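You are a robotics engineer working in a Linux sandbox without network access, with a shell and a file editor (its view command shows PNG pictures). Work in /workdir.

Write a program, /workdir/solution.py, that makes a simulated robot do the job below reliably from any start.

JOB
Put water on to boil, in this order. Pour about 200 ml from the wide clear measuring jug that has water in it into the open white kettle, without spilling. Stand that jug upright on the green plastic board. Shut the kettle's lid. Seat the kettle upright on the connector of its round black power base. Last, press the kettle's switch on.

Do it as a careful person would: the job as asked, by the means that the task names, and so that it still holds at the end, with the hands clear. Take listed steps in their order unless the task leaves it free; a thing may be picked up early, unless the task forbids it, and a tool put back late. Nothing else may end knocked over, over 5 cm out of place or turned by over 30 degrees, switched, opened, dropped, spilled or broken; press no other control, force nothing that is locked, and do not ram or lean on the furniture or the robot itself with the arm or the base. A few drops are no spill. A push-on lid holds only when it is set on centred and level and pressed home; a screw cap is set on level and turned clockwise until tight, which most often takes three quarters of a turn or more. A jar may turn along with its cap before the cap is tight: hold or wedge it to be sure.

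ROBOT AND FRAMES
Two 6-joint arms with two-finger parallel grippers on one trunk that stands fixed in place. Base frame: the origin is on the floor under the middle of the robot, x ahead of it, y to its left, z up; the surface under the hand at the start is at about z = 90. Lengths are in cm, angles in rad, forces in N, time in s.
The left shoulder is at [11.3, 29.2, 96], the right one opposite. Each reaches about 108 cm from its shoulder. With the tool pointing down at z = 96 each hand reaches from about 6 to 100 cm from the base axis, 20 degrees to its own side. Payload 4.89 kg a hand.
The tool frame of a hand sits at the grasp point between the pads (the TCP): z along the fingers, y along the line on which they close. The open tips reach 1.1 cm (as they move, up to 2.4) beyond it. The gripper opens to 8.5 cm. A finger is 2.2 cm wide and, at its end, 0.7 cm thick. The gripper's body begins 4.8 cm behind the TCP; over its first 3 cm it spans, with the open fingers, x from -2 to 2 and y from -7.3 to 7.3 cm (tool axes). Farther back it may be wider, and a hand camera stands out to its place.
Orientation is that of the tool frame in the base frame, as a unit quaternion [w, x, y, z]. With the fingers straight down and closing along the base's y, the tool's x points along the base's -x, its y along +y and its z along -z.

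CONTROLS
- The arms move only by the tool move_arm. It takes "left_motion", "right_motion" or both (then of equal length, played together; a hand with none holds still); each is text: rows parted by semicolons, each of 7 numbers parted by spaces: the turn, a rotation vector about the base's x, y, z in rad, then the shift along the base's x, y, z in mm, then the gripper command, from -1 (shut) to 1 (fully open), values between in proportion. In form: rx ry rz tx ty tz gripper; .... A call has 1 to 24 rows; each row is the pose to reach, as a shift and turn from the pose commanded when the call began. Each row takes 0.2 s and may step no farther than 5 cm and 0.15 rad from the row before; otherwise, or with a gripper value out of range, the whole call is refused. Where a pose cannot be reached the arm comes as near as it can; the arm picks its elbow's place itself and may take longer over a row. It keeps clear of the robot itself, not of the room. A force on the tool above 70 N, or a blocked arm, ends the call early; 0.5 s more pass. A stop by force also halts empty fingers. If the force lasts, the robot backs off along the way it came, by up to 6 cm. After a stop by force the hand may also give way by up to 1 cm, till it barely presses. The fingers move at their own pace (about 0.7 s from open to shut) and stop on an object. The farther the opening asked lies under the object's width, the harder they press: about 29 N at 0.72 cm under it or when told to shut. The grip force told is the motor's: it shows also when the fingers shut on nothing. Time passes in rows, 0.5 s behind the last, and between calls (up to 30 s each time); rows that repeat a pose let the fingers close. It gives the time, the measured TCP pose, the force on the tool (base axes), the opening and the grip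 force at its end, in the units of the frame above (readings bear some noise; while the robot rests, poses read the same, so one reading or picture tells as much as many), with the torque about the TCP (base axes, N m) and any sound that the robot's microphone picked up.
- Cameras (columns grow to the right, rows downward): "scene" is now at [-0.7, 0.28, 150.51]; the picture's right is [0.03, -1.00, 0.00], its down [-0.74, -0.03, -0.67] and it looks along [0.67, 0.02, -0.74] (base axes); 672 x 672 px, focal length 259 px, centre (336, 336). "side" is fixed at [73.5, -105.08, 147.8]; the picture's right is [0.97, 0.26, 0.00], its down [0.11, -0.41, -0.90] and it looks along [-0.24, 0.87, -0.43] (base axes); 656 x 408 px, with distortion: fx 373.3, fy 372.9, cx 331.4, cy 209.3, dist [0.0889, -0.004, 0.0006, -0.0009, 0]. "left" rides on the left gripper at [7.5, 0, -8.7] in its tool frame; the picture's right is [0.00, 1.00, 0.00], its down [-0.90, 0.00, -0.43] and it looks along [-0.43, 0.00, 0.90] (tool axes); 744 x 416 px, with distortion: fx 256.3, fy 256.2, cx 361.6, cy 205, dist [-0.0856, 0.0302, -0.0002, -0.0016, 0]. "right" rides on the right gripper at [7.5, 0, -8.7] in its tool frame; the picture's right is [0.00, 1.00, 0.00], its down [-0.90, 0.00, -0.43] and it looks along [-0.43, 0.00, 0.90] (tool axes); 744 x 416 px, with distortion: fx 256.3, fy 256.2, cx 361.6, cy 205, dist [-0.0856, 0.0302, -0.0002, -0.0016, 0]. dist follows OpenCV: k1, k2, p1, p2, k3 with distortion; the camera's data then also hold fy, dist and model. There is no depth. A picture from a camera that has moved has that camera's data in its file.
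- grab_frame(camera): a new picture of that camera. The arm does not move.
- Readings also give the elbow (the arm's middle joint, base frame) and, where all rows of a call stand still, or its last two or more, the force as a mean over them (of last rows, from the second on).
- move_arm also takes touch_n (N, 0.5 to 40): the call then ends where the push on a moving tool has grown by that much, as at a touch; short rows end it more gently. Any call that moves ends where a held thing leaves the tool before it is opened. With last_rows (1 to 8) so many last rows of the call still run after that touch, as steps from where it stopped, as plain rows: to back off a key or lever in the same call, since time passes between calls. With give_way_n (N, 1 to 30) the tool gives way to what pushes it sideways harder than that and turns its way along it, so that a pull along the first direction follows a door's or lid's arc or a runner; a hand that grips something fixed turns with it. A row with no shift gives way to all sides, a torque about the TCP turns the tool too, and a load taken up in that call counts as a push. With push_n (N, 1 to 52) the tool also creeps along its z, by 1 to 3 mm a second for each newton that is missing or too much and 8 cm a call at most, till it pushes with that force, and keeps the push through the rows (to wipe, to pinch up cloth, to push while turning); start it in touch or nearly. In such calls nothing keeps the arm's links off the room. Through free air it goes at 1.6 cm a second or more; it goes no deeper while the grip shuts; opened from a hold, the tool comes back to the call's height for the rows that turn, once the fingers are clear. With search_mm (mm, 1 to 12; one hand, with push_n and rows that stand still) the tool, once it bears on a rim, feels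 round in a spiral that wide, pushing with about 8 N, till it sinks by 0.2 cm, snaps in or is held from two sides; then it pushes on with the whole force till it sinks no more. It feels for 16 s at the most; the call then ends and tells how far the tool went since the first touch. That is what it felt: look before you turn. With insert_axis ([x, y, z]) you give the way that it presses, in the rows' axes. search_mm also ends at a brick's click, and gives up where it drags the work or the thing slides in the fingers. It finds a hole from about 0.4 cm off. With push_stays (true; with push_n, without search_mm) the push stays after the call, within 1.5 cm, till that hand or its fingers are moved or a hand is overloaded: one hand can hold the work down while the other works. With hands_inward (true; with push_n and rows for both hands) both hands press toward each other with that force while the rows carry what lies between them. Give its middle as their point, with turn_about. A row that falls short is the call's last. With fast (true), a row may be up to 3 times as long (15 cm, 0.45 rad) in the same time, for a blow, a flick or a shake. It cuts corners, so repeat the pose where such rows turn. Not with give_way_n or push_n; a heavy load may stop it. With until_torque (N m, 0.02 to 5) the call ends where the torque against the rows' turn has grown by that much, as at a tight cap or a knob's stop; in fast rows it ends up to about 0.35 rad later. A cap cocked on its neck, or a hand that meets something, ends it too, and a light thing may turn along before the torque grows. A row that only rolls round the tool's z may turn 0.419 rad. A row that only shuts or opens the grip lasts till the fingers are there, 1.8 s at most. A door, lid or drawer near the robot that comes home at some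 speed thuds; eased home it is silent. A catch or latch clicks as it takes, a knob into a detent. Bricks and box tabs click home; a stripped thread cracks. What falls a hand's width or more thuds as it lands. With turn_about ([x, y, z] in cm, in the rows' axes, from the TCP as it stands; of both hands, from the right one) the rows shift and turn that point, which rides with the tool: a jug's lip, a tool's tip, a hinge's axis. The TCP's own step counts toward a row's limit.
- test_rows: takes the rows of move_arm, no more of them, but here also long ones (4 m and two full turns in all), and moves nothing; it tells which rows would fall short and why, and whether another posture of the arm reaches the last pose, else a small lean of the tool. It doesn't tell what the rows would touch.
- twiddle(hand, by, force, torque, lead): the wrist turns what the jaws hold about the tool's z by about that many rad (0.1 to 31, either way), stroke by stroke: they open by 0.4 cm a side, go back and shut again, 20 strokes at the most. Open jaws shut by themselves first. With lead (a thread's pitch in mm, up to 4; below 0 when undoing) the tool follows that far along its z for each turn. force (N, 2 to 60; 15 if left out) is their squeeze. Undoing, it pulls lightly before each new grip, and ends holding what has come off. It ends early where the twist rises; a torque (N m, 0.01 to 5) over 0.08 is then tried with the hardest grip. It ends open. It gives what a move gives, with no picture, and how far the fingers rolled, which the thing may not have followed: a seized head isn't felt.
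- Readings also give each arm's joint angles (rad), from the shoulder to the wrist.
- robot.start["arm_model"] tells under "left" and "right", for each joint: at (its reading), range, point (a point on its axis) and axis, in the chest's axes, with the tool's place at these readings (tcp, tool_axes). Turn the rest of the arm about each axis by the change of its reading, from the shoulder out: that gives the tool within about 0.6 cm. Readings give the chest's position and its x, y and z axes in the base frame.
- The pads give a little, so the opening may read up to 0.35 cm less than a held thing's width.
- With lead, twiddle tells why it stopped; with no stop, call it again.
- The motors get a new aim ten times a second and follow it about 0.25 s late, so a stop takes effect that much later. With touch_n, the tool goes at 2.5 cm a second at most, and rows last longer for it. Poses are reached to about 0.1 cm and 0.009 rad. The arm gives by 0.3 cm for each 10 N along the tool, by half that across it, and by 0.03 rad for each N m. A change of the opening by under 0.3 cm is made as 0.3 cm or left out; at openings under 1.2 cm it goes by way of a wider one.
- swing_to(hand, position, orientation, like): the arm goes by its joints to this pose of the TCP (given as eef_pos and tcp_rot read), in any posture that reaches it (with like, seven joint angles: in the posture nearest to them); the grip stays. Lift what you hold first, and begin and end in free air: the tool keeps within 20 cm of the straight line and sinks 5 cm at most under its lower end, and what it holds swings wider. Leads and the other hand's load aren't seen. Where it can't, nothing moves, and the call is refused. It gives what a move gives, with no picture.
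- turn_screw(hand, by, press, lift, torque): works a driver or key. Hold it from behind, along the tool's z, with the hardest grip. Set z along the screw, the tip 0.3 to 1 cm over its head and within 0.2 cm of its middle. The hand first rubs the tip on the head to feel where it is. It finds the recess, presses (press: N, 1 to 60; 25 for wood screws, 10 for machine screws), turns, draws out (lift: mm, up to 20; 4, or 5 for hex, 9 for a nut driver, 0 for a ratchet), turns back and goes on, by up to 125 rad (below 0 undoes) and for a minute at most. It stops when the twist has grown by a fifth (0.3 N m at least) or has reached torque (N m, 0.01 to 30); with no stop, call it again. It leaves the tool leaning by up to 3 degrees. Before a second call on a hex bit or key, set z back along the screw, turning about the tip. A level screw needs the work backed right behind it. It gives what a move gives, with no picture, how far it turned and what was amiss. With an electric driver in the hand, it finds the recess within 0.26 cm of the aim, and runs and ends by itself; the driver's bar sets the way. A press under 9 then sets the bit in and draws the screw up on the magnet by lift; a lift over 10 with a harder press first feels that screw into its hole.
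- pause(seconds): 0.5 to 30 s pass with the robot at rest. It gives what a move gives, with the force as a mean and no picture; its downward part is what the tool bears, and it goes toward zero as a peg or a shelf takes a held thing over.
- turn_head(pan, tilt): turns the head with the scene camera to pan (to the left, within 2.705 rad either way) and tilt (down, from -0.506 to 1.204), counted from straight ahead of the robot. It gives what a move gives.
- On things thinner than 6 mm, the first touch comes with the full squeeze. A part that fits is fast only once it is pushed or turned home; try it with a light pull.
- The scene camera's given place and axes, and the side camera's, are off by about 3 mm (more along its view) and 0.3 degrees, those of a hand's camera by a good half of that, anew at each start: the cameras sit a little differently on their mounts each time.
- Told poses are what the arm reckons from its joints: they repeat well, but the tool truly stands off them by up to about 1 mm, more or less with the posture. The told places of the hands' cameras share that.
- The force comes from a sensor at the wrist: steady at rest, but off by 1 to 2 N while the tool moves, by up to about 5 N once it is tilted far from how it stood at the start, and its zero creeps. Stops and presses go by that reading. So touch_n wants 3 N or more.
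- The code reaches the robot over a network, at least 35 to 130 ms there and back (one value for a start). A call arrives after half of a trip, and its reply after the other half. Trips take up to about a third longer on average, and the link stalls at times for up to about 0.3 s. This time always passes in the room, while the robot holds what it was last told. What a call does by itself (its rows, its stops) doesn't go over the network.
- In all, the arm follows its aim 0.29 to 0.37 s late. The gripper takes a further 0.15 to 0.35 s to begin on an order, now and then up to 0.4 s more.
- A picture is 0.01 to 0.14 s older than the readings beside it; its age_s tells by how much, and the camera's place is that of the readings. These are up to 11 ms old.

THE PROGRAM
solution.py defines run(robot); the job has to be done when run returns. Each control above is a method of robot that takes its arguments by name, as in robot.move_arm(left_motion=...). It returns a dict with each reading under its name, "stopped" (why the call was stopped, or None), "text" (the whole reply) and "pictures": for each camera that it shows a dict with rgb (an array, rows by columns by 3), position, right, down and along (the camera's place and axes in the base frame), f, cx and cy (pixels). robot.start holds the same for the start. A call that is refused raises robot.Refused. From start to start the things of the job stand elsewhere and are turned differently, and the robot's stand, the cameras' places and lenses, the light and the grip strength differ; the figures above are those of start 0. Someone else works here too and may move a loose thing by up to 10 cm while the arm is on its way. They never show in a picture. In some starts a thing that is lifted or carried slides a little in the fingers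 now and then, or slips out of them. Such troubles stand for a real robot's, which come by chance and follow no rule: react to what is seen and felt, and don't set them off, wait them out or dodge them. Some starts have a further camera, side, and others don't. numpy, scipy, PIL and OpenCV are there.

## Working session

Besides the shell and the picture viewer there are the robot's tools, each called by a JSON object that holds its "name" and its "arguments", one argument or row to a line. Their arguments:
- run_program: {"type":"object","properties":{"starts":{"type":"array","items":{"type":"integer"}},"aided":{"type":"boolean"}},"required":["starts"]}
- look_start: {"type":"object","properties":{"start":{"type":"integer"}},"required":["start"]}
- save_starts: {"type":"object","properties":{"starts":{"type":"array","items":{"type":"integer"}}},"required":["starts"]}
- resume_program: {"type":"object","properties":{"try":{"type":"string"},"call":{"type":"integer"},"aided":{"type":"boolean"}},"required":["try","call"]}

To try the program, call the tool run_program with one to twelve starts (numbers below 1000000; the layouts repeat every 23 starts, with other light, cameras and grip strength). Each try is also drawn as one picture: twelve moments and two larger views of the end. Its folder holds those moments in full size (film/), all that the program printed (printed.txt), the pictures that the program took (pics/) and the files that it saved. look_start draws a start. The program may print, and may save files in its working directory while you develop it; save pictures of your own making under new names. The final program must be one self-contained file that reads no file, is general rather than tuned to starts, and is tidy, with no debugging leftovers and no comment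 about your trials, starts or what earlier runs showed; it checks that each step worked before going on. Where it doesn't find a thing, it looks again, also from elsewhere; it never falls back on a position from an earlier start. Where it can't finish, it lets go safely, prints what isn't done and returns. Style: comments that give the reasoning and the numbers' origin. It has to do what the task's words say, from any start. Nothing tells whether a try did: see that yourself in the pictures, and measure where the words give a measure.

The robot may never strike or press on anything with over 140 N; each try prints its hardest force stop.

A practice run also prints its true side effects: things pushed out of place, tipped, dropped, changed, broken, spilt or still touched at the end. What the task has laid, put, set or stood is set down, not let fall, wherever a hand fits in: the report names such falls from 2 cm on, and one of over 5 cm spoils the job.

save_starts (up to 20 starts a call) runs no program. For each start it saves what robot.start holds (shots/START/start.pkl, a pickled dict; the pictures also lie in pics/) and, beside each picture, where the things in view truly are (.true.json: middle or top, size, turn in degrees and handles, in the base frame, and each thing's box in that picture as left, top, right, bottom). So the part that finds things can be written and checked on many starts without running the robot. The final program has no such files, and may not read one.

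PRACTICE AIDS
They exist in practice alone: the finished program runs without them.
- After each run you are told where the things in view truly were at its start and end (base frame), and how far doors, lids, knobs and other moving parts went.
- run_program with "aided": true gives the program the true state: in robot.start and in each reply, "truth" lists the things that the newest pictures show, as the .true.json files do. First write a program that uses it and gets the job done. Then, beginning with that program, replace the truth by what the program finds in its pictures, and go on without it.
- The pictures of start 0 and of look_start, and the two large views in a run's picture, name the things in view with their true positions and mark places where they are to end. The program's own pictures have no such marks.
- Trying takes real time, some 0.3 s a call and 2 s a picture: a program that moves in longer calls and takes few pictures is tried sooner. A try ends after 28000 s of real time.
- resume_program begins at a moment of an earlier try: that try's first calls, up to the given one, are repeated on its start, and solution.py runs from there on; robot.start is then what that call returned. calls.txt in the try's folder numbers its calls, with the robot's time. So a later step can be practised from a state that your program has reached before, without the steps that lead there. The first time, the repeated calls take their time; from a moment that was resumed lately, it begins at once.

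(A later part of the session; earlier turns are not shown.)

```bash
cd /workdir; mkdir -p tools viz; cat > tools/truth.py <<'E'
import json,glob,os,pickle,numpy as np
def truth(s):
    T={}
    for f in sorted(glob.glob(f'/workdir/shots/{s}/pics/*.true.json')):
        for t in json.load(open(f))['things']:
            T.setdefault(t['name'],t)
    return T
def starts():
    return sorted(int(d) for d in os.listdir('/workdir/shots') if os.path.exists(f'/workdir/shots/{d}/start.pkl'))
def load(s):
    return pickle.load(open(f'/workdir/shots/{s}/start.pkl','rb'))
if __name__=='__main__':
    for s in starts():
        T=truth(s); d=load(s)
        print('==',s, list(d['pictures']), d['left_eef_pos'], d['right_eef_pos'], d['chest position'], d['head pan, tilt'], d['pictures']['scene']['f'], d['pictures']['left']['f'],d['pictures']['left']['rgb'].shape)
        for n,t in T.items():
            print('   ',n,{k:v for k,v in t.items() if k not in('name','box','moves','tilt')})
E
python3 tools/truth.py | head -150 | cut -c1-230
```

```text
== 0 ['scene', 'right', 'left', 'side'] [38.34, 40.86, 130.6] [38.79, -1.32, 133.69] [-0.02, 0.0, 95.99] [0.035, 0.834] 258.7 256.3 (416, 744, 3)
    measuring jug {'centre': [39.3, 2.1, 97.2], 'size': [17.3, 12.0, 14.5], 'yaw': -85.0, 'foot_top_z': [90.0, 104.5], 'handles': [[40.0, -5.9, 98.0]]}
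    kettle {'centre': [47.4, 36.9, 99.8], 'size': [21.9, 15.6, 19.6], 'yaw': 110.0, 'foot_top_z': [90.0, 109.6], 'handles': [[44.2, 45.7, 101.3]]}
    plastic board {'centre': [44.0, -36.7, 90.5], 'size': [38.0, 26.0, 1.1], 'yaw': -93.0, 'foot_top_z': [90.0, 91.1]}
    kettle lid {'centre': [46.6, 38.9, 115.6], 'handles': [[45.9, 40.9, 117.6]], 'axis': [-0.94, -0.33, 0.0], 'pivot': [46.3, 39.7, 109.9], 'now': 81.8, 'shut_open': [0.0, 82.0]}
    kettle base {'centre': [98.9, 17.9, 91.1], 'size': [17.9, 17.9, 2.3], 'yaw': 24.0, 'foot_top_z': [90.0, 92.3]}
    kettle switch {'centre': [55.6, 42.4, 92.2], 'handles': [[56.0, 42.7, 92.6]], 'axis': [-0.76, 0.65, 0.0], 'pivot': [53.1, 39.4, 92.2], 'now': 0.0, 'shut_open': [0.0, 14.0]}
== 1 ['scene', 'right', 'left', 'side'] [41.03, 38.23, 130.59] [38.06, -7.54, 134.68] [0.0, 0.01, 96.0] [-0.082, 0.791] 276.0 256.3 (416, 744, 3)
    measuring jug {'centre': [42.9, 1.3, 97.2], 'size': [17.3, 12.0, 14.5], 'yaw': -33.0, 'foot_top_z': [90.0, 104.5], 'handles': [[49.7, -3.1, 98.0]]}
    kettle {'centre': [47.7, 24.7, 99.8], 'size': [21.9, 15.6, 19.6], 'yaw': 94.0, 'foot_top_z': [90.0, 109.6], 'handles': [[47.1, 34.1, 101.3]]}
    plastic board {'centre': [44.3, -34.1, 90.5], 'size': [38.0, 26.0, 1.1], 'yaw': -91.0, 'foot_top_z': [90.0, 91.1]}
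    kettle lid {'centre': [47.5, 26.9, 115.6], 'handles': [[47.4, 29.0, 117.6]], 'axis': [-1.0, -0.07, 0.0], 'pivot': [47.5, 27.7, 109.9], 'now': 81.8, 'shut_open': [0.0, 82.0]}
    kettle base {'centre': [97.3, 11.8, 91.1], 'size': [17.9, 17.9, 2.3], 'yaw': -172.0, 'foot_top_z': [90.0, 92.3]}
    kettle switch {'centre': [57.2, 27.8, 92.2], 'handles': [[57.6, 28.0, 92.6]], 'axis': [-0.55, 0.83, 0.0], 'pivot': [53.9, 25.6, 92.2], 'now': 0.0, 'shut_open': [0.0, 14.0]}
== 2 ['scene', 'right', 'left', 'side'] [32.07, 34.97, 135.54] [38.77, 1.07, 130.61] [-0.01, 0.0, 96.0] [0.017, 0.866] 320.4 256.3 (416, 744, 3)
    measuring jug {'centre': [39.9, 8.7, 97.2], 'size': [17.3, 12.0, 14.5], 'yaw': -150.0, 'foot_top_z': [90.0, 104.5], 'handles': [[33.0, 4.7, 98.0]]}
    kettle {'centre': [44.3, 38.0, 99.8], 'size': [21.9, 15.6, 19.6], 'yaw': -97.0, 'foot_top_z': [90.0, 109.6], 'handles': [[43.1, 28.7, 101.3]]}
    plastic board {'centre': [43.8, -36.0, 90.5], 'size': [38.0, 26.0, 1.1], 'yaw': -90.0, 'foot_top_z': [90.0, 91.1]}
    kettle lid {'centre': [44.1, 35.8, 115.6], 'handles': [[43.7, 33.7, 117.6]], 'axis': [0.99, -0.13, 0.0], 'pivot': [43.9, 35.0, 109.9], 'now': 81.8, 'shut_open': [0.0, 82.0]}
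    kettle base {'centre': [93.6, 4.2, 91.1], 'size': [17.9, 17.9, 2.3], 'yaw': 86.0, 'foot_top_z': [90.0, 92.3]}
    kettle switch {'centre': [34.4, 36.9, 92.2], 'handles': [[33.9, 36.7, 92.6]], 'axis': [0.38, -0.92, 0.0], 'pivot': [38.0, 38.3, 92.2], 'now': 0.0, 'shut_open': [0.0, 14.0]}
== 3 ['scene', 'right', 'left', 'side'] [30.36, 36.45, 133.23] [38.64, 3.85, 133.34] [0.0, -0.01, 96.0] [0.185, 0.696] 335.0 256.3 (416, 744, 3)
    measuring jug {'centre': [49.2, 14.1, 97.2], 'size': [17.3, 12.0, 14.5], 'yaw': -67.0, 'foot_top_z': [90.0, 104.5], 'handles': [[52.4, 6.8, 98.0]]}
    kettle {'centre': [47.4, 53.6, 99.8], 'size': [21.9, 15.6, 19.6], 'yaw': 67.0, 'foot_top_z': [90.0, 109.6], 'handles': [[51.1, 62.2, 101.3]]}
    plastic board {'centre': [50.2, -29.0, 90.5], 'size': [38.0, 26.0, 1.1], 'yaw': -90.0, 'foot_top_z': [90.0, 91.1]}
    kettle lid {'centre': [48.2, 55.6, 115.6], 'handles': [[49.1, 57.5, 117.6]], 'axis': [-0.92, 0.39, 0.0], 'pivot': [48.6, 56.4, 109.9], 'now': 81.8, 'shut_open': [0.0, 82.0]}
    kettle base {'centre': [98.6, 11.1, 91.1], 'size': [17.9, 17.9, 2.3], 'yaw': 163.0, 'foot_top_z': [90.0, 92.3]}
    kettle switch {'centre': [57.3, 52.1, 92.2], 'handles': [[57.8, 52.1, 92.6]], 'axis': [-0.12, 0.99, 0.0], 'pivot': [53.4, 51.6, 92.2], 'now': 0.0, 'shut_open': [0.0, 14.0]}
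== 4 ['scene', 'right', 'left', 'side'] [33.41, 19.6, 130.62] [38.49, -4.47, 130.56] [-0.0, -0.0, 96.0] [-0.101, 0.792] 307.7 256.3 (416, 744, 3)
    measuring jug {'centre': [49.9, -11.7, 97.2], 'size': [17.3, 12.0, 14.5], 'yaw': 174.0, 'foot_top_z': [90.0, 104.5], 'handles': [[42.0, -10.8, 98.0]]}
    kettle {'centre': [49.4, 23.2, 99.8], 'size': [21.9, 15.6, 19.6], 'yaw': 100.0, 'foot_top_z': [90.0, 109.6], 'handles': [[47.8, 32.4, 101.3]]}
    plastic board {'centre': [53.8, -41.0, 90.5], 'size': [38.0, 26.0, 1.1], 'yaw': -90.0, 'foot_top_z': [90.0, 91.1]}
    kettle lid {'centre': [49.0, 25.3, 115.6], 'handles': [[48.7, 27.4, 117.6]], 'axis': [-0.99, -0.17, 0.0], 'pivot': [48.9, 26.2, 109.9], 'now': 81.8, 'shut_open': [0.0, 82.0]}
    kettle base {'centre': [98.0, 3.8, 91.1], 'size': [17.9, 17.9, 2.3], 'yaw': -90.0, 'foot_top_z': [90.0, 92.3]}
    kettle switch {'centre': [58.5, 27.2, 92.2], 'handles': [[58.9, 27.5, 92.6]], 'axis': [-0.64, 0.77, 0.0], 'pivot': [55.5, 24.7, 92.2], 'now': 0.0, 'shut_open': [0.0, 14.0]}
== 6 ['scene', 'right', 'left', 'side'] [38.37, 40.96, 130.55] [38.45, 4.77, 133.73] [0.0, -0.02, 95.99] [0.044, 0.73] 318.1 256.3 (416, 744, 3)
    measuring jug {'centre': [43.8, 12.4, 97.2], 'size': [17.3, 12.0, 14.5], 'yaw': -18.0, 'foot_top_z': [90.0, 104.5], 'handles': [[51.4, 10.0, 98.0]]}
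    kettle {'centre': [46.4, 41.4, 99.8], 'size': [21.9, 15.6, 19.6], 'yaw': 179.0, 'foot_top_z': [90.0, 109.6], 'handles': [[37.0, 41.6, 101.3]]}
    plastic board {'centre': [44.4, -29.9, 90.5], 'size': [38.0, 26.0, 1.1], 'yaw': -91.0, 'foot_top_z': [90.0, 91.1]}
    kettle lid {'centre': [44.2, 41.4, 115.6], 'handles': [[42.1, 41.5, 117.6]], 'axis': [-0.02, -1.0, 0.0], 'pivot': [43.4, 41.5, 109.9], 'now': 81.8, 'shut_open': [0.0, 82.0]}
    kettle base {'centre': [92.8, 11.2, 91.1], 'size': [17.9, 17.9, 2.3], 'yaw': -76.0, 'foot_top_z': [90.0, 92.3]}
    kettle switch {'centre': [44.1, 51.1, 92.2], 'handles': [[43.9, 51.6, 92.6]], 'axis': [-0.87, -0.48, 0.0], 'pivot': [46.0, 47.7, 92.2], 'now': 0.0, 'shut_open': [0.0, 14.0]}
== 9 ['scene', 'right', 'left', 'side'] [35.52, 31.45, 130.62] [38.33, -28.19, 130.66] [-0.0, 0.0, 96.02] [-0.052, 0.754] 268.9 256.3 (416, 744, 3)
    measuring jug {'centre': [46.8, 1.3, 97.2], 'size': [17.3, 12.0, 14.5], 'yaw': 164.0, 'foot_top_z': [90.0, 104.5], 'handles': [[39.1, 3.5, 98.0]]}
    kettle {'centre': [44.2, 30.9, 99.8], 'size': [21.9, 15.6, 19.6], 'yaw': -84.0, 'foot_top_z': [90.0, 109.6], 'handles': [[45.1, 21.6, 101.3]]}
    plastic board {'centre': [47.5, -40.9, 90.5], 'size': [38.0, 26.0, 1.1], 'yaw': -92.0, 'foot_top_z': [90.0, 91.1]}
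    kettle lid {'centre': [44.5, 28.7, 115.6], 'handles': [[44.6, 26.6, 117.6]], 'axis': [1.0, 0.1, 0.0], 'pivot': [44.5, 27.9, 109.9], 'now': 81.8, 'shut_open': [0.0, 82.0]}
    kettle base {'centre': [97.6, 7.5, 91.1], 'size': [17.9, 17.9, 2.3], 'yaw': -152.0, 'foot_top_z': [90.0, 92.3]}
    kettle switch {'centre': [34.8, 27.6, 92.2], 'handles': [[34.4, 27.3, 92.6]], 'axis': [0.58, -0.82, 0.0], 'pivot': [38.0, 29.8, 92.2], 'now': 0.0, 'shut_open': [0.0, 14.0]}
== 10 ['scene', 'right', 'left', 'side'] [36.03, 30.87, 130.57] [38.69, -3.01, 130.56] [-0.02, -0.01, 96.01] [-0.045, 0.74] 293.8 256.3 (416, 744, 3)
    measuring jug {'centre': [47.6, -3.7, 97.2], 'size': [17.3, 12.0, 14.5], 'yaw': -17.0, 'foot_top_z': [90.0, 104.5], 'handles': [[55.3, -6.1, 98.0]]}
    kettle {'centre': [44.3, 22.5, 99.8], 'size': [21.9, 15.6, 19.6], 'yaw': -134.0, 'foot_top_z': [90.0, 109.6], 'handles': [[37.8, 15.8, 101.3]]}
    plastic board {'centre': [48.8, -36.0, 90.5], 'size': [38.0, 26.0, 1.1], 'yaw': -90.0, 'foot_top_z': [90.0, 91.1]}
    kettle lid {'centre': [42.9, 20.9, 115.6], 'handles': [[41.4, 19.5, 117.6]], 'axis': [0.72, -0.69, 0.0], 'pivot': [42.2, 20.4, 109.9], 'now': 81.8, 'shut_open': [0.0, 82.0]}
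    kettle base {'centre': [97.5, 14.1, 91.1], 'size': [17.9, 17.9, 2.3], 'yaw': -16.0, 'foot_top_z': [90.0, 92.3]}
    kettle switch {'centre': [35.7, 27.5, 92.2], 'handles': [[35.2, 27.6, 92.6]], 'axis': [-0.24, -0.97, 0.0], 'pivot': [39.5, 26.6, 92.2], 'now': 0.0, 'shut_open': [0.0, 14.0]}
== 11 ['scene', 'right', 'left', 'side'] [34.57, 17.64, 130.6] [36.77, -12.42, 136.34] [-0.01, 0.0, 95.99] [-0.216, 0.757] 282.5 256.3 (416, 744, 3)
    measuring jug {'centre': [41.5, -7.1, 97.2], 'size': [17.3, 12.0, 14.5], 'yaw': -38.0, 'foot_top_z': [90.0, 104.5], 'handles': [[47.8, -12.0, 98.0]]}
    kettle {'centre': [40.0, 14.7, 99.8], 'size': [21.9, 15.6, 19.6], 'yaw': 166.0, 'foot_top_z': [90.0, 109.6], 'handles': [[31.0, 17.0, 101.3]]}
    plastic board {'centre': [42.0, -41.1, 90.5], 'size': [38.0, 26.0, 1.1], 'yaw': -91.0, 'foot_top_z': [90.0, 91.1]}
    kettle lid {'centre': [37.9, 15.2, 115.6], 'handles': [[35.9, 15.8, 117.6]], 'axis': [-0.24, -0.97, 0.0], 'pivot': [37.1, 15.5, 109.9], 'now': 81.8, 'shut_open': [0.0, 82.0]}
    kettle base {'centre': [91.6, 3.5, 91.1], 'size': [17.9, 17.9, 2.3], 'yaw': 121.0, 'foot_top_z': [90.0, 92.3]}
    kettle switch {'centre': [40.0, 24.7, 92.2], 'handles': [[39.9, 25.2, 92.6]], 'axis': [-0.96, -0.28, 0.0], 'pivot': [41.1, 20.9, 92.2], 'now': 0.0, 'shut_open': [0.0, 14.0]}
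== 13 ['scene', 'right', 'left', 'side'] [33.06, 20.3, 137.26] [37.79, -8.96, 134.66] [0.01, -0.0, 96.01] [-0.11, 0.874] 343.7 256.3 (416, 744, 3)
    measuring jug {'centre': [50.6, -5.2, 97.2], 'size': [17.3, 12.0, 14.5], 'yaw': 1.0, 'foot_top_z': [90.0, 104.5], 'handles': [[58.6, -5.0, 98.0]]}
    kettle {'centre': [42.2, 17.4, 99.8], 'size': [21.9, 15.6, 19.6], 'yaw': -99.0, 'foot_top_z': [90.0, 109.6], 'handles': [[40.8, 8.1, 101.3]]}
    plastic board {'centre': [48.8, -36.0, 90.5], 'size': [38.0, 26.0, 1.1], 'yaw': -90.0, 'foot_top_z': [90.0, 91.1]}
    kettle lid {'centre': [41.9, 15.2, 115.6], 'handles': [[41.6, 13.2, 117.6]], 'axis': [0.99, -0.15, 0.0], 'pivot': [41.8, 14.4, 109.9], 'now': 81.8, 'shut_open': [0.0, 82.0]}
    kettle base {'centre': [98.2, 17.7, 91.5], 'size': [17.9, 17.9, 2.3], 'yaw': 100.0, 'foot_top_z': [89.9, 93.1]}
    kettle switch {'centre': [32.3, 16.5, 92.2], 'handles': [[31.8, 16.3, 92.6]], 'axis': [0.36, -0.93, 0.0], 'pivot': [36.0, 17.9, 92.2], 'now': 0.0, 'shut_open': [0.0, 14.0]}
== 14 ['scene', 'right', 'left', 'side'] [37.28, 29.36, 135.92] [38.42, -5.38, 130.55] [0.0, 0.0, 96.0] [-0.157, 0.806] 266.2 256.3 (416, 744, 3)
    measuring jug {'centre': [45.3, -0.9, 97.2], 'size': [17.3, 12.0, 14.5], 'yaw': -87.0, 'foot_top_z': [90.0, 104.5], 'handles': [[45.7, -8.9, 98.0]]}
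    kettle {'centre': [52.4, 22.5, 99.8], 'size': [21.9, 15.6, 19.6], 'yaw': -5.0, 'foot_top_z': [90.0, 109.6], 'handles': [[61.8, 21.7, 101.3]]}
    plastic board {'centre': [50.4, -34.3, 90.5], 'size': [38.0, 26.0, 1.1], 'yaw': 99.0, 'foot_top_z': [90.0, 91.1]}
    kettle lid {'centre': [54.6, 22.4, 115.6], 'handles': [[56.7, 22.2, 117.6]], 'axis': [0.09, 1.0, 0.0], 'pivot': [55.4, 22.3, 109.9], 'now': 81.8, 'shut_open': [0.0, 82.0]}
    kettle base {'centre': [103.3, 17.6, 91.1], 'size': [17.9, 17.9, 2.3], 'yaw': -145.0, 'foot_top_z': [90.0, 92.3]}
    kettle switch {'centre': [54.0, 12.7, 92.2], 'handles': [[54.2, 12.2, 92.6]], 'axis': [0.91, 0.42, 0.0], 'pivot': [52.4, 16.2, 92.2], 'now': 0.0, 'shut_open': [0.0, 14.0]}
== 15 ['scene', 'right', 'left', 'side'] [31.17, 35.76, 137.14] [38.77, 0.42, 130.58] [-0.0, -0.0, 96.0] [-0.031, 0.731] 343.8 256.3 (416, 744, 3)
    measuring jug {'centre': [43.7, -9.6, 97.2], 'size': [17.3, 12.0, 14.5], 'yaw': -79.0, 'foot_top_z': [90.0, 104.5], 'handles': [[45.2, -17.5, 98.0]]}
    kettle {'centre': [44.8, 31.9, 99.8], 'size': [21.9, 15.6, 19.6], 'yaw': -84.0, 'foot_top_z': [90.0, 109.6], 'handles': [[45.7, 22.6, 101.3]]}
    plastic board {'centre': [48.8, -41.0, 90.5], 'size': [38.0, 26.0, 1.1], 'yaw': -90.0, 'foot_top_z': [90.0, 91.1]}
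    kettle lid {'centre': [45.1, 29.7, 115.6], 'handles': [[45.2, 27.6, 117.6]], 'axis': [1.0, 0.1, 0.0], 'pivot': [45.1, 28.9, 109.9], 'now': 81.8, 'shut_open': [0.0, 82.0]}
    kettle base {'centre': [92.2, 6.4, 91.1], 'size': [17.9, 17.9, 2.3], 'yaw': -4.0, 'foot_top_z': [90.0, 92.3]}
    kettle switch {'centre': [35.4, 28.5, 92.2], 'handles': [[35.0, 28.2, 92.6]], 'axis': [0.58, -0.81, 0.0], 'pivot': [38.6, 30.8, 92.2], 'now': 0.0, 'shut_open': [0.0, 14.0]}
== 16 ['scene', 'right', 'left', 'side'] [38.08, 28.27, 135.77] [51.3, -28.2, 122.94] [-0.01, 0.02, 96.0] [-0.122, 0.717] 289.6 256.3 (416, 744, 3)
    measuring jug {'centre': [45.9, -12.0, 97.2], 'size': [17.3, 12.0, 14.5], 'yaw': 95.0, 'foot_top_z': [90.0, 104.5], 'handles': [[45.2, -4.0, 98.0]]}
    kettle {'centre': [43.5, 23.2, 99.8], 'size': [21.9, 15.6, 19.6], 'yaw': -167.0, 'foot_top_z': [90.0, 109.6], 'handles': [[34.4, 21.0, 101.3]]}
    plastic board {'centre': [46.2, -43.3, 90.5], 'size': [38.0, 26.0, 1.1], 'yaw': -83.0, 'foot_top_z': [90.0, 91.1]}
    kettle lid {'centre': [41.4, 22.6, 115.6], 'handles': [[39.4, 22.2, 117.6]], 'axis': [0.23, -0.97, 0.0], 'pivot': [40.6, 22.5, 109.9], 'now': 81.8, 'shut_open': [0.0, 82.0]}
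    kettle base {'centre': [94.9, 1.1, 91.5], 'size': [17.9, 17.9, 2.3], 'yaw': -108.0, 'foot_top_z': [89.8, 93.1]}
    kettle switch {'centre': [39.0, 32.0, 92.2], 'handles': [[38.6, 32.4, 92.6]], 'axis': [-0.73, -0.68, 0.0], 'pivot': [41.7, 29.2, 92.2], 'now': 0.0, 'shut_open': [0.0, 14.0]}
    used side plate {'centre': [73.0, -32.0, 91.0], 'size': [20.0, 19.7, 2.0], 'yaw': -90.0, 'foot_top_z': [90.0, 92.0]}
    porridge bowl {'centre': [70.5, -11.5, 93.4], 'size': [15.0, 14.8, 6.8], 'yaw': -90.0, 'foot_top_z': [90.0, 96.8]}
== 17 ['scene', 'right', 'left', 'side'] [39.98, 39.32, 130.63] [38.59, -3.82, 130.67] [0.01, -0.01, 95.99] [-0.094, 0.827] 283.6 256.3 (416, 744, 3)
    measuring jug {'centre': [37.2, -6.4, 97.2], 'size': [17.3, 12.0, 14.5], 'yaw': 173.0, 'foot_top_z': [90.0, 104.5], 'handles': [[29.3, -5.4, 98.0]]}
    kettle {'centre': [43.9, 20.9, 99.8], 'size': [21.9, 15.6, 19.6], 'yaw': -122.0, 'foot_top_z': [90.0, 109.6], 'handles': [[38.9, 13.0, 101.3]]}
    plastic board {'centre': [43.8, -36.0, 90.5], 'size': [38.0, 26.0, 1.1], 'yaw': -90.0, 'foot_top_z': [90.0, 91.1]}
    kettle lid {'centre': [42.8, 19.0, 115.6], 'handles': [[41.6, 17.3, 117.6]], 'axis': [0.85, -0.53, 0.0], 'pivot': [42.3, 18.3, 109.9], 'now': 81.9, 'shut_open': [0.0, 82.0]}
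    kettle base {'centre': [90.5, 7.4, 91.1], 'size': [17.9, 17.9, 2.3], 'yaw': -44.0, 'foot_top_z': [90.0, 92.3]}
    kettle switch {'centre': [34.4, 24.0, 92.2], 'handles': [[33.9, 24.0, 92.6]], 'axis': [-0.04, -1.0, 0.0], 'pivot': [38.3, 23.8, 92.2], 'now': 0.0, 'shut_open': [0.0, 14.0]}
== 18 ['scene', 'right', 'left', 'side'] [32.9, 20.69, 137.29] [51.29, -28.22, 122.93] [-0.01, -0.0, 95.99] [-0.162, 0.712] 334.2 256.3 (416, 744, 3)
    measuring jug {'centre': [44.1, -8.0, 97.2], 'size': [17.3, 12.0, 14.5], 'yaw': -165.0, 'foot_top_z': [90.0, 104.5], 'handles': [[36.3, -10.0, 98.0]]}
    kettle {'centre': [45.3, 22.4, 99.8], 'size': [21.9, 15.6, 19.6], 'yaw': 0.0, 'foot_top_z': [90.0, 109.6], 'handles': [[54.7, 22.4, 101.3]]}
    plastic board {'centre': [48.8, -41.0, 90.5], 'size': [38.0, 26.0, 1.1], 'yaw': -90.0, 'foot_top_z': [90.0, 91.1]}
    kettle lid {'centre': [47.5, 22.5, 115.6], 'handles': [[49.6, 22.4, 117.6]], 'axis': [0.0, 1.0, 0.0], 'pivot': [48.3, 22.4, 109.9], 'now': 82.0, 'shut_open': [0.0, 82.0]}
    kettle base {'centre': [95.5, 3.7, 91.1], 'size': [17.9, 17.9, 2.3], 'yaw': 163.0, 'foot_top_z': [90.0, 92.3]}
    kettle switch {'centre': [47.7, 12.7, 92.2], 'handles': [[48.0, 12.3, 92.6]], 'axis': [0.87, 0.5, 0.0], 'pivot': [45.8, 16.1, 92.2], 'now': 0.0, 'shut_open': [0.0, 14.0]}
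    used side plate {'centre': [73.0, -32.0, 91.0], 'size': [20.0, 19.7, 2.0], 'yaw': -90.0, 'foot_top_z': [90.0, 92.0]}
    porridge bowl {'centre': [70.5, -11.5, 93.4], 'size': [15.0, 14.8, 6.8], 'yaw': -90.0, 'foot_top_z': [90.0, 96.8]}
== 19 ['scene', 'right', 'left', 'side'] [29.89, 36.77, 139.18] [38.31, 5.87, 132.98] [0.01, -0.0, 95.99] [0.131, 0.716] 320.6 256.3 (416, 744, 3)
    measuring jug {'centre': [42.8, 0.1, 97.2], 'size': [17.3, 12.0, 14.5], 'yaw': 2.0, 'foot_top_z': [90.0, 104.5], 'handles': [[50.8, 0.4, 98.0]]}
    kettle {'centre': [44.2, 49.2, 99.8], 'size': [21.9, 15.6, 19.6], 'yaw': 73.0, 'foot_top_z': [90.0, 109.6], 'handles': [[47.0, 58.2, 101.3]]}
    plastic board {'centre': [48.8, -36.0, 90.5], 'size': [38.0, 26.0, 1.1], 'yaw': -90.0, 'foot_top_z': [90.0, 91.1]}
    kettle lid {'centre': [44.8, 51.3, 115.6], 'handles': [[45.5, 53.3, 117.6]], 'axis': [-0.96, 0.29, 0.0], 'pivot': [45.1, 52.1, 109.9], 'now': 81.8, 'shut_open': [0.0, 82.0]}
    kettle base {'centre': [95.1, 6.0, 91.1], 'size': [17.9, 17.9, 2.3], 'yaw': 83.0, 'foot_top_z': [90.0, 92.3]}
    kettle switch {'centre': [54.2, 48.7, 92.2], 'handles': [[54.6, 48.8, 92.6]], 'axis': [-0.22, 0.97, 0.0], 'pivot': [50.3, 47.8, 92.2], 'now': 0.0, 'shut_open': [0.0, 14.0]}
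== 20 ['scene', 'right', 'left', 'side'] [31.7, 35.26, 134.65] [38.6, 3.21, 135.24] [0.01, -0.01, 95.99] [0.126, 0.853] 320.0 256.3 (416, 744, 3)
    measuring jug {'centre': [41.2, 16.6, 97.2], 'size': [17.3, 12.0, 14.5], 'yaw': 122.0, 'foot_top_z': [90.0, 104.5], 'handles': [[37.0, 23.5, 98.0]]}
    kettle {'centre': [46.1, 41.9, 99.8], 'size': [21.9, 15.6, 19.6], 'yaw': 112.0, 'foot_top_z': [90.0, 109.6], 'handles': [[42.7, 50.6, 101.3]]}
    plastic board {'centre': [48.8, -31.0, 90.5], 'size': [38.0, 26.0, 1.1], 'yaw': -90.0, 'foot_top_z': [90.0, 91.1]}
    kettle lid {'centre': [45.3, 43.9, 115.6], 'handles': [[44.6, 45.9, 117.6]], 'axis': [-0.93, -0.37, 0.0], 'pivot': [45.0, 44.7, 109.9], 'now': 81.8, 'shut_open': [0.0, 82.0]}
    kettle base {'centre': [97.6, 26.3, 91.1], 'size': [17.9, 17.9, 2.3], 'yaw': 96.0, 'foot_top_z': [90.0, 92.3]}
== 21 ['scene', 'right', 'left', 'side'] [29.51, 37.14, 134.94] [38.76, 1.13, 130.55] [-0.02, -0.0, 95.99] [0.089, 0.787] 251.9 256.3 (416, 744, 3)
    measuring jug {'centre': [41.5, -1.6, 97.2], 'size': [17.3, 12.0, 14.5], 'yaw': 43.0, 'foot_top_z': [90.0, 104.5], 'handles': [[47.3, 3.9, 98.0]]}
    kettle {'centre': [45.4, 42.5, 99.8], 'size': [21.9, 15.6, 19.6], 'yaw': -18.0, 'foot_top_z': [90.0, 109.6], 'handles': [[54.3, 39.6, 101.3]]}
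    plastic board {'centre': [43.6, -33.6, 90.5], 'size': [38.0, 26.0, 1.1], 'yaw': 90.0, 'foot_top_z': [90.0, 91.1]}
    kettle lid {'centre': [47.5, 41.9, 115.6], 'handles': [[49.5, 41.2, 117.6]], 'axis': [0.31, 0.95, 0.0], 'pivot': [48.3, 41.6, 109.9], 'now': 81.8, 'shut_open': [0.0, 82.0]}
    kettle base {'centre': [96.1, 21.4, 91.1], 'size': [17.9, 17.9, 2.3], 'yaw': -12.0, 'foot_top_z': [90.0, 92.3]}
    kettle switch {'centre': [44.7, 32.6, 92.2], 'handles': [[44.8, 32.1, 92.6]], 'axis': [0.98, 0.21, 0.0], 'pivot': [43.9, 36.4, 92.2], 'now': 0.0, 'shut_open': [0.0, 14.0]}
== 22 ['scene', 'right', 'left', 'side'] [27.93, 38.3, 135.68] [38.68, 2.42, 130.58] [0.0, 0.02, 96.0] [0.061, 0.792] 325.8 256.3 (416, 744, 3)
    measuring jug {'centre': [44.9, -0.1, 97.2], 'size': [17.3, 12.0, 14.5], 'yaw': 133.0, 'foot_top_z': [90.0, 104.5], 'handles': [[39.4, 5.8, 98.0]]}
    kettle {'centre': [45.6, 41.2, 99.8], 'size': [21.9, 15.6, 19.6], 'yaw': 128.0, 'foot_top_z': [90.0, 109.6], 'handles': [[39.8, 48.5, 101.3]]}
    plastic board {'centre': [48.8, -36.0, 90.5], 'size': [38.0, 26.0, 1.1], 'yaw': -90.0, 'foot_top_z': [90.0, 91.1]}
    kettle lid {'centre': [44.2, 42.8, 115.6], 'handles': [[42.9, 44.5, 117.6]], 'axis': [-0.78, -0.62, 0.0], 'pivot': [43.7, 43.5, 109.9], 'now': 81.8, 'shut_open': [0.0, 82.0]}
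    kettle base {'centre': [96.8, 11.4, 91.1], 'size': [17.9, 17.9, 2.3], 'yaw': -73.0, 'foot_top_z': [90.0, 92.3]}
    kettle switch {'centre': [51.6, 49.0, 92.2], 'handles': [[51.8, 49.5, 92.6]], 'axis': [-0.93, 0.37, 0.0], 'pivot': [50.2, 45.4, 92.2], 'now': 0.0, 'shut_open': [0.0, 14.0]}
== 23 ['scene', 'right', 'left', 'side'] [29.71, 36.9, 134.78] [38.63, 3.71, 130.56] [0.02, 0.01, 96.0] [0.024, 0.792] 259.1 256.3 (416, 744, 3)
    measuring jug {'centre': [39.3, 2.1, 97.2], 'size': [17.3, 12.0, 14.5], 'yaw': -85.0, 'foot_top_z': [90.0, 104.5], 'handles': [[40.0, -5.9, 98.0]]}
    kettle {'centre': [47.4, 36.9, 99.8], 'size': [21.9, 15.6, 19.6], 'yaw': 110.0, 'foot_top_z': [90.0, 109.6], 'handles': [[44.2, 45.7, 101.3]]}
    plastic board {'centre': [44.0, -36.7, 90.5], 'size': [38.0, 26.0, 1.1], 'yaw': -93.0, 'foot_top_z': [90.0, 91.1]}
    kettle lid {'centre': [46.6, 38.9, 115.6], 'handles': [[45.9, 40.9, 117.6]], 'axis': [-0.94, -0.33, 0.0], 'pivot': [46.3, 39.7, 109.9], 'now': 81.8, 'shut_open': [0.0, 82.0]}
    kettle base {'centre': [98.9, 17.9, 91.1], 'size': [17.9, 17.9, 2.3], 'yaw': 24.0, 'foot_top_z': [90.0, 92.3]}
    kettle switch {'centre': [55.6, 42.4, 92.2], 'handles': [[56.0, 42.7, 92.6]], 'axis': [-0.76, 0.65, 0.0], 'pivot': [53.1, 39.4, 92.2], 'now': 0.0, 'shut_open': [0.0, 14.0]}
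== 24 ['scene', 'right', 'left', 'side'] [34.83, 32.12, 135.02] [38.5, -4.93, 133.35] [0.01, -0.02, 96.0] [-0.077, 0.768] 333.3 256.3 (416, 744, 3)
    measuring jug {'centre': [42.9, 1.3, 97.2], 'size': [17.3, 12.0, 14.5], 'yaw': -33.0, 'foot_top_z': [90.0, 104.5], 'handles': [[49.7, -3.1, 98.0]]}
    kettle {'centre': [47.7, 24.7, 99.8], 'size': [21.9, 15.6, 19.6], 'yaw': 94.0, 'foot_top_z': [90.0, 109.6], 'handles': [[47.1, 34.1, 101.3]]}
    plastic board {'centre': [44.3, -34.1, 90.5], 'size': [38.0, 26.0, 1.1], 'yaw': -91.0, 'foot_top_z': [90.0, 91.1]}
    kettle lid {'centre': [47.5, 26.9, 115.6], 'handles': [[47.4, 29.0, 117.6]], 'axis': [-1.0, -0.07, 0.0], 'pivot': [47.5, 27.7, 109.9], 'now': 81.8, 'shut_open': [0.0, 82.0]}
    kettle base {'centre': [97.3, 11.8, 91.1], 'size': [17.9, 17.9, 2.3], 'yaw': -172.0, 'foot_top_z': [90.0, 92.3]}
    kettle switch {'centre': [57.2, 27.8, 92.2], 'handles': [[57.6, 28.1, 92.6]], 'axis': [-0.55, 0.83, 0.0], 'pivot': [53.9, 25.6, 92.2], 'now': 0.0, 'shut_open': [0.0, 14.0]}Traceback (most recent call last):
  File "/workdir/tools/truth.py", line 17, in <module>
    print('   ',n,{k:v for k,v in t.items() if k not in('name','box','moves','tilt')})
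    ~~~~~^^^^^^^^^^^^^^^^^^^^^^^^^^^^^^^^^^^^^^^^^^^^^^^^^^^^^^^^^^^^^^^^^^^^^^^^^^^^^
BrokenPipeError: [Errno 32] Broken pipe
```

```bash
cd /workdir; cat > tools/mont.py <<'E'
import sys,cv2,numpy as np
def mont(ims,cols,out,scale=1,labels=None):
    ims=[cv2.resize(i,None,fx=scale,fy=scale,interpolation=cv2.INTER_CUBIC if scale>1 else cv2.INTER_AREA) for i in ims]
    h=max(i.shape[0] for i in ims); w=max(i.shape[1] for i in ims)
    rows=(len(ims)+cols-1)//cols
    M=np.zeros((rows*h,cols*w,3),np.uint8)
    for k,i in enumerate(ims):
        r,c=divmod(k,cols); M[r*h:r*h+i.shape[0],c*w:c*w+i.shape[1]]=i
        if labels: cv2.putText(M,str(labels[k]),(c*w+4,r*h+16),0,0.55,(0,0,255),2)
    cv2.imwrite(out,M)
E
python3 -c "
import sys; sys.path.insert(0,'tools')
from truth import *; from mont import *
S=[s for s in starts() if s<23]
ims=[load(s)['pictures']['scene']['rgb'][100:450,60:620,::-1].copy() for s in S]
mont(ims[:9],3,'viz/a.png',1,S[:9]); mont(ims[9:],3,'viz/b.png',1,S[9:])
"
```

```text
(no output)
```

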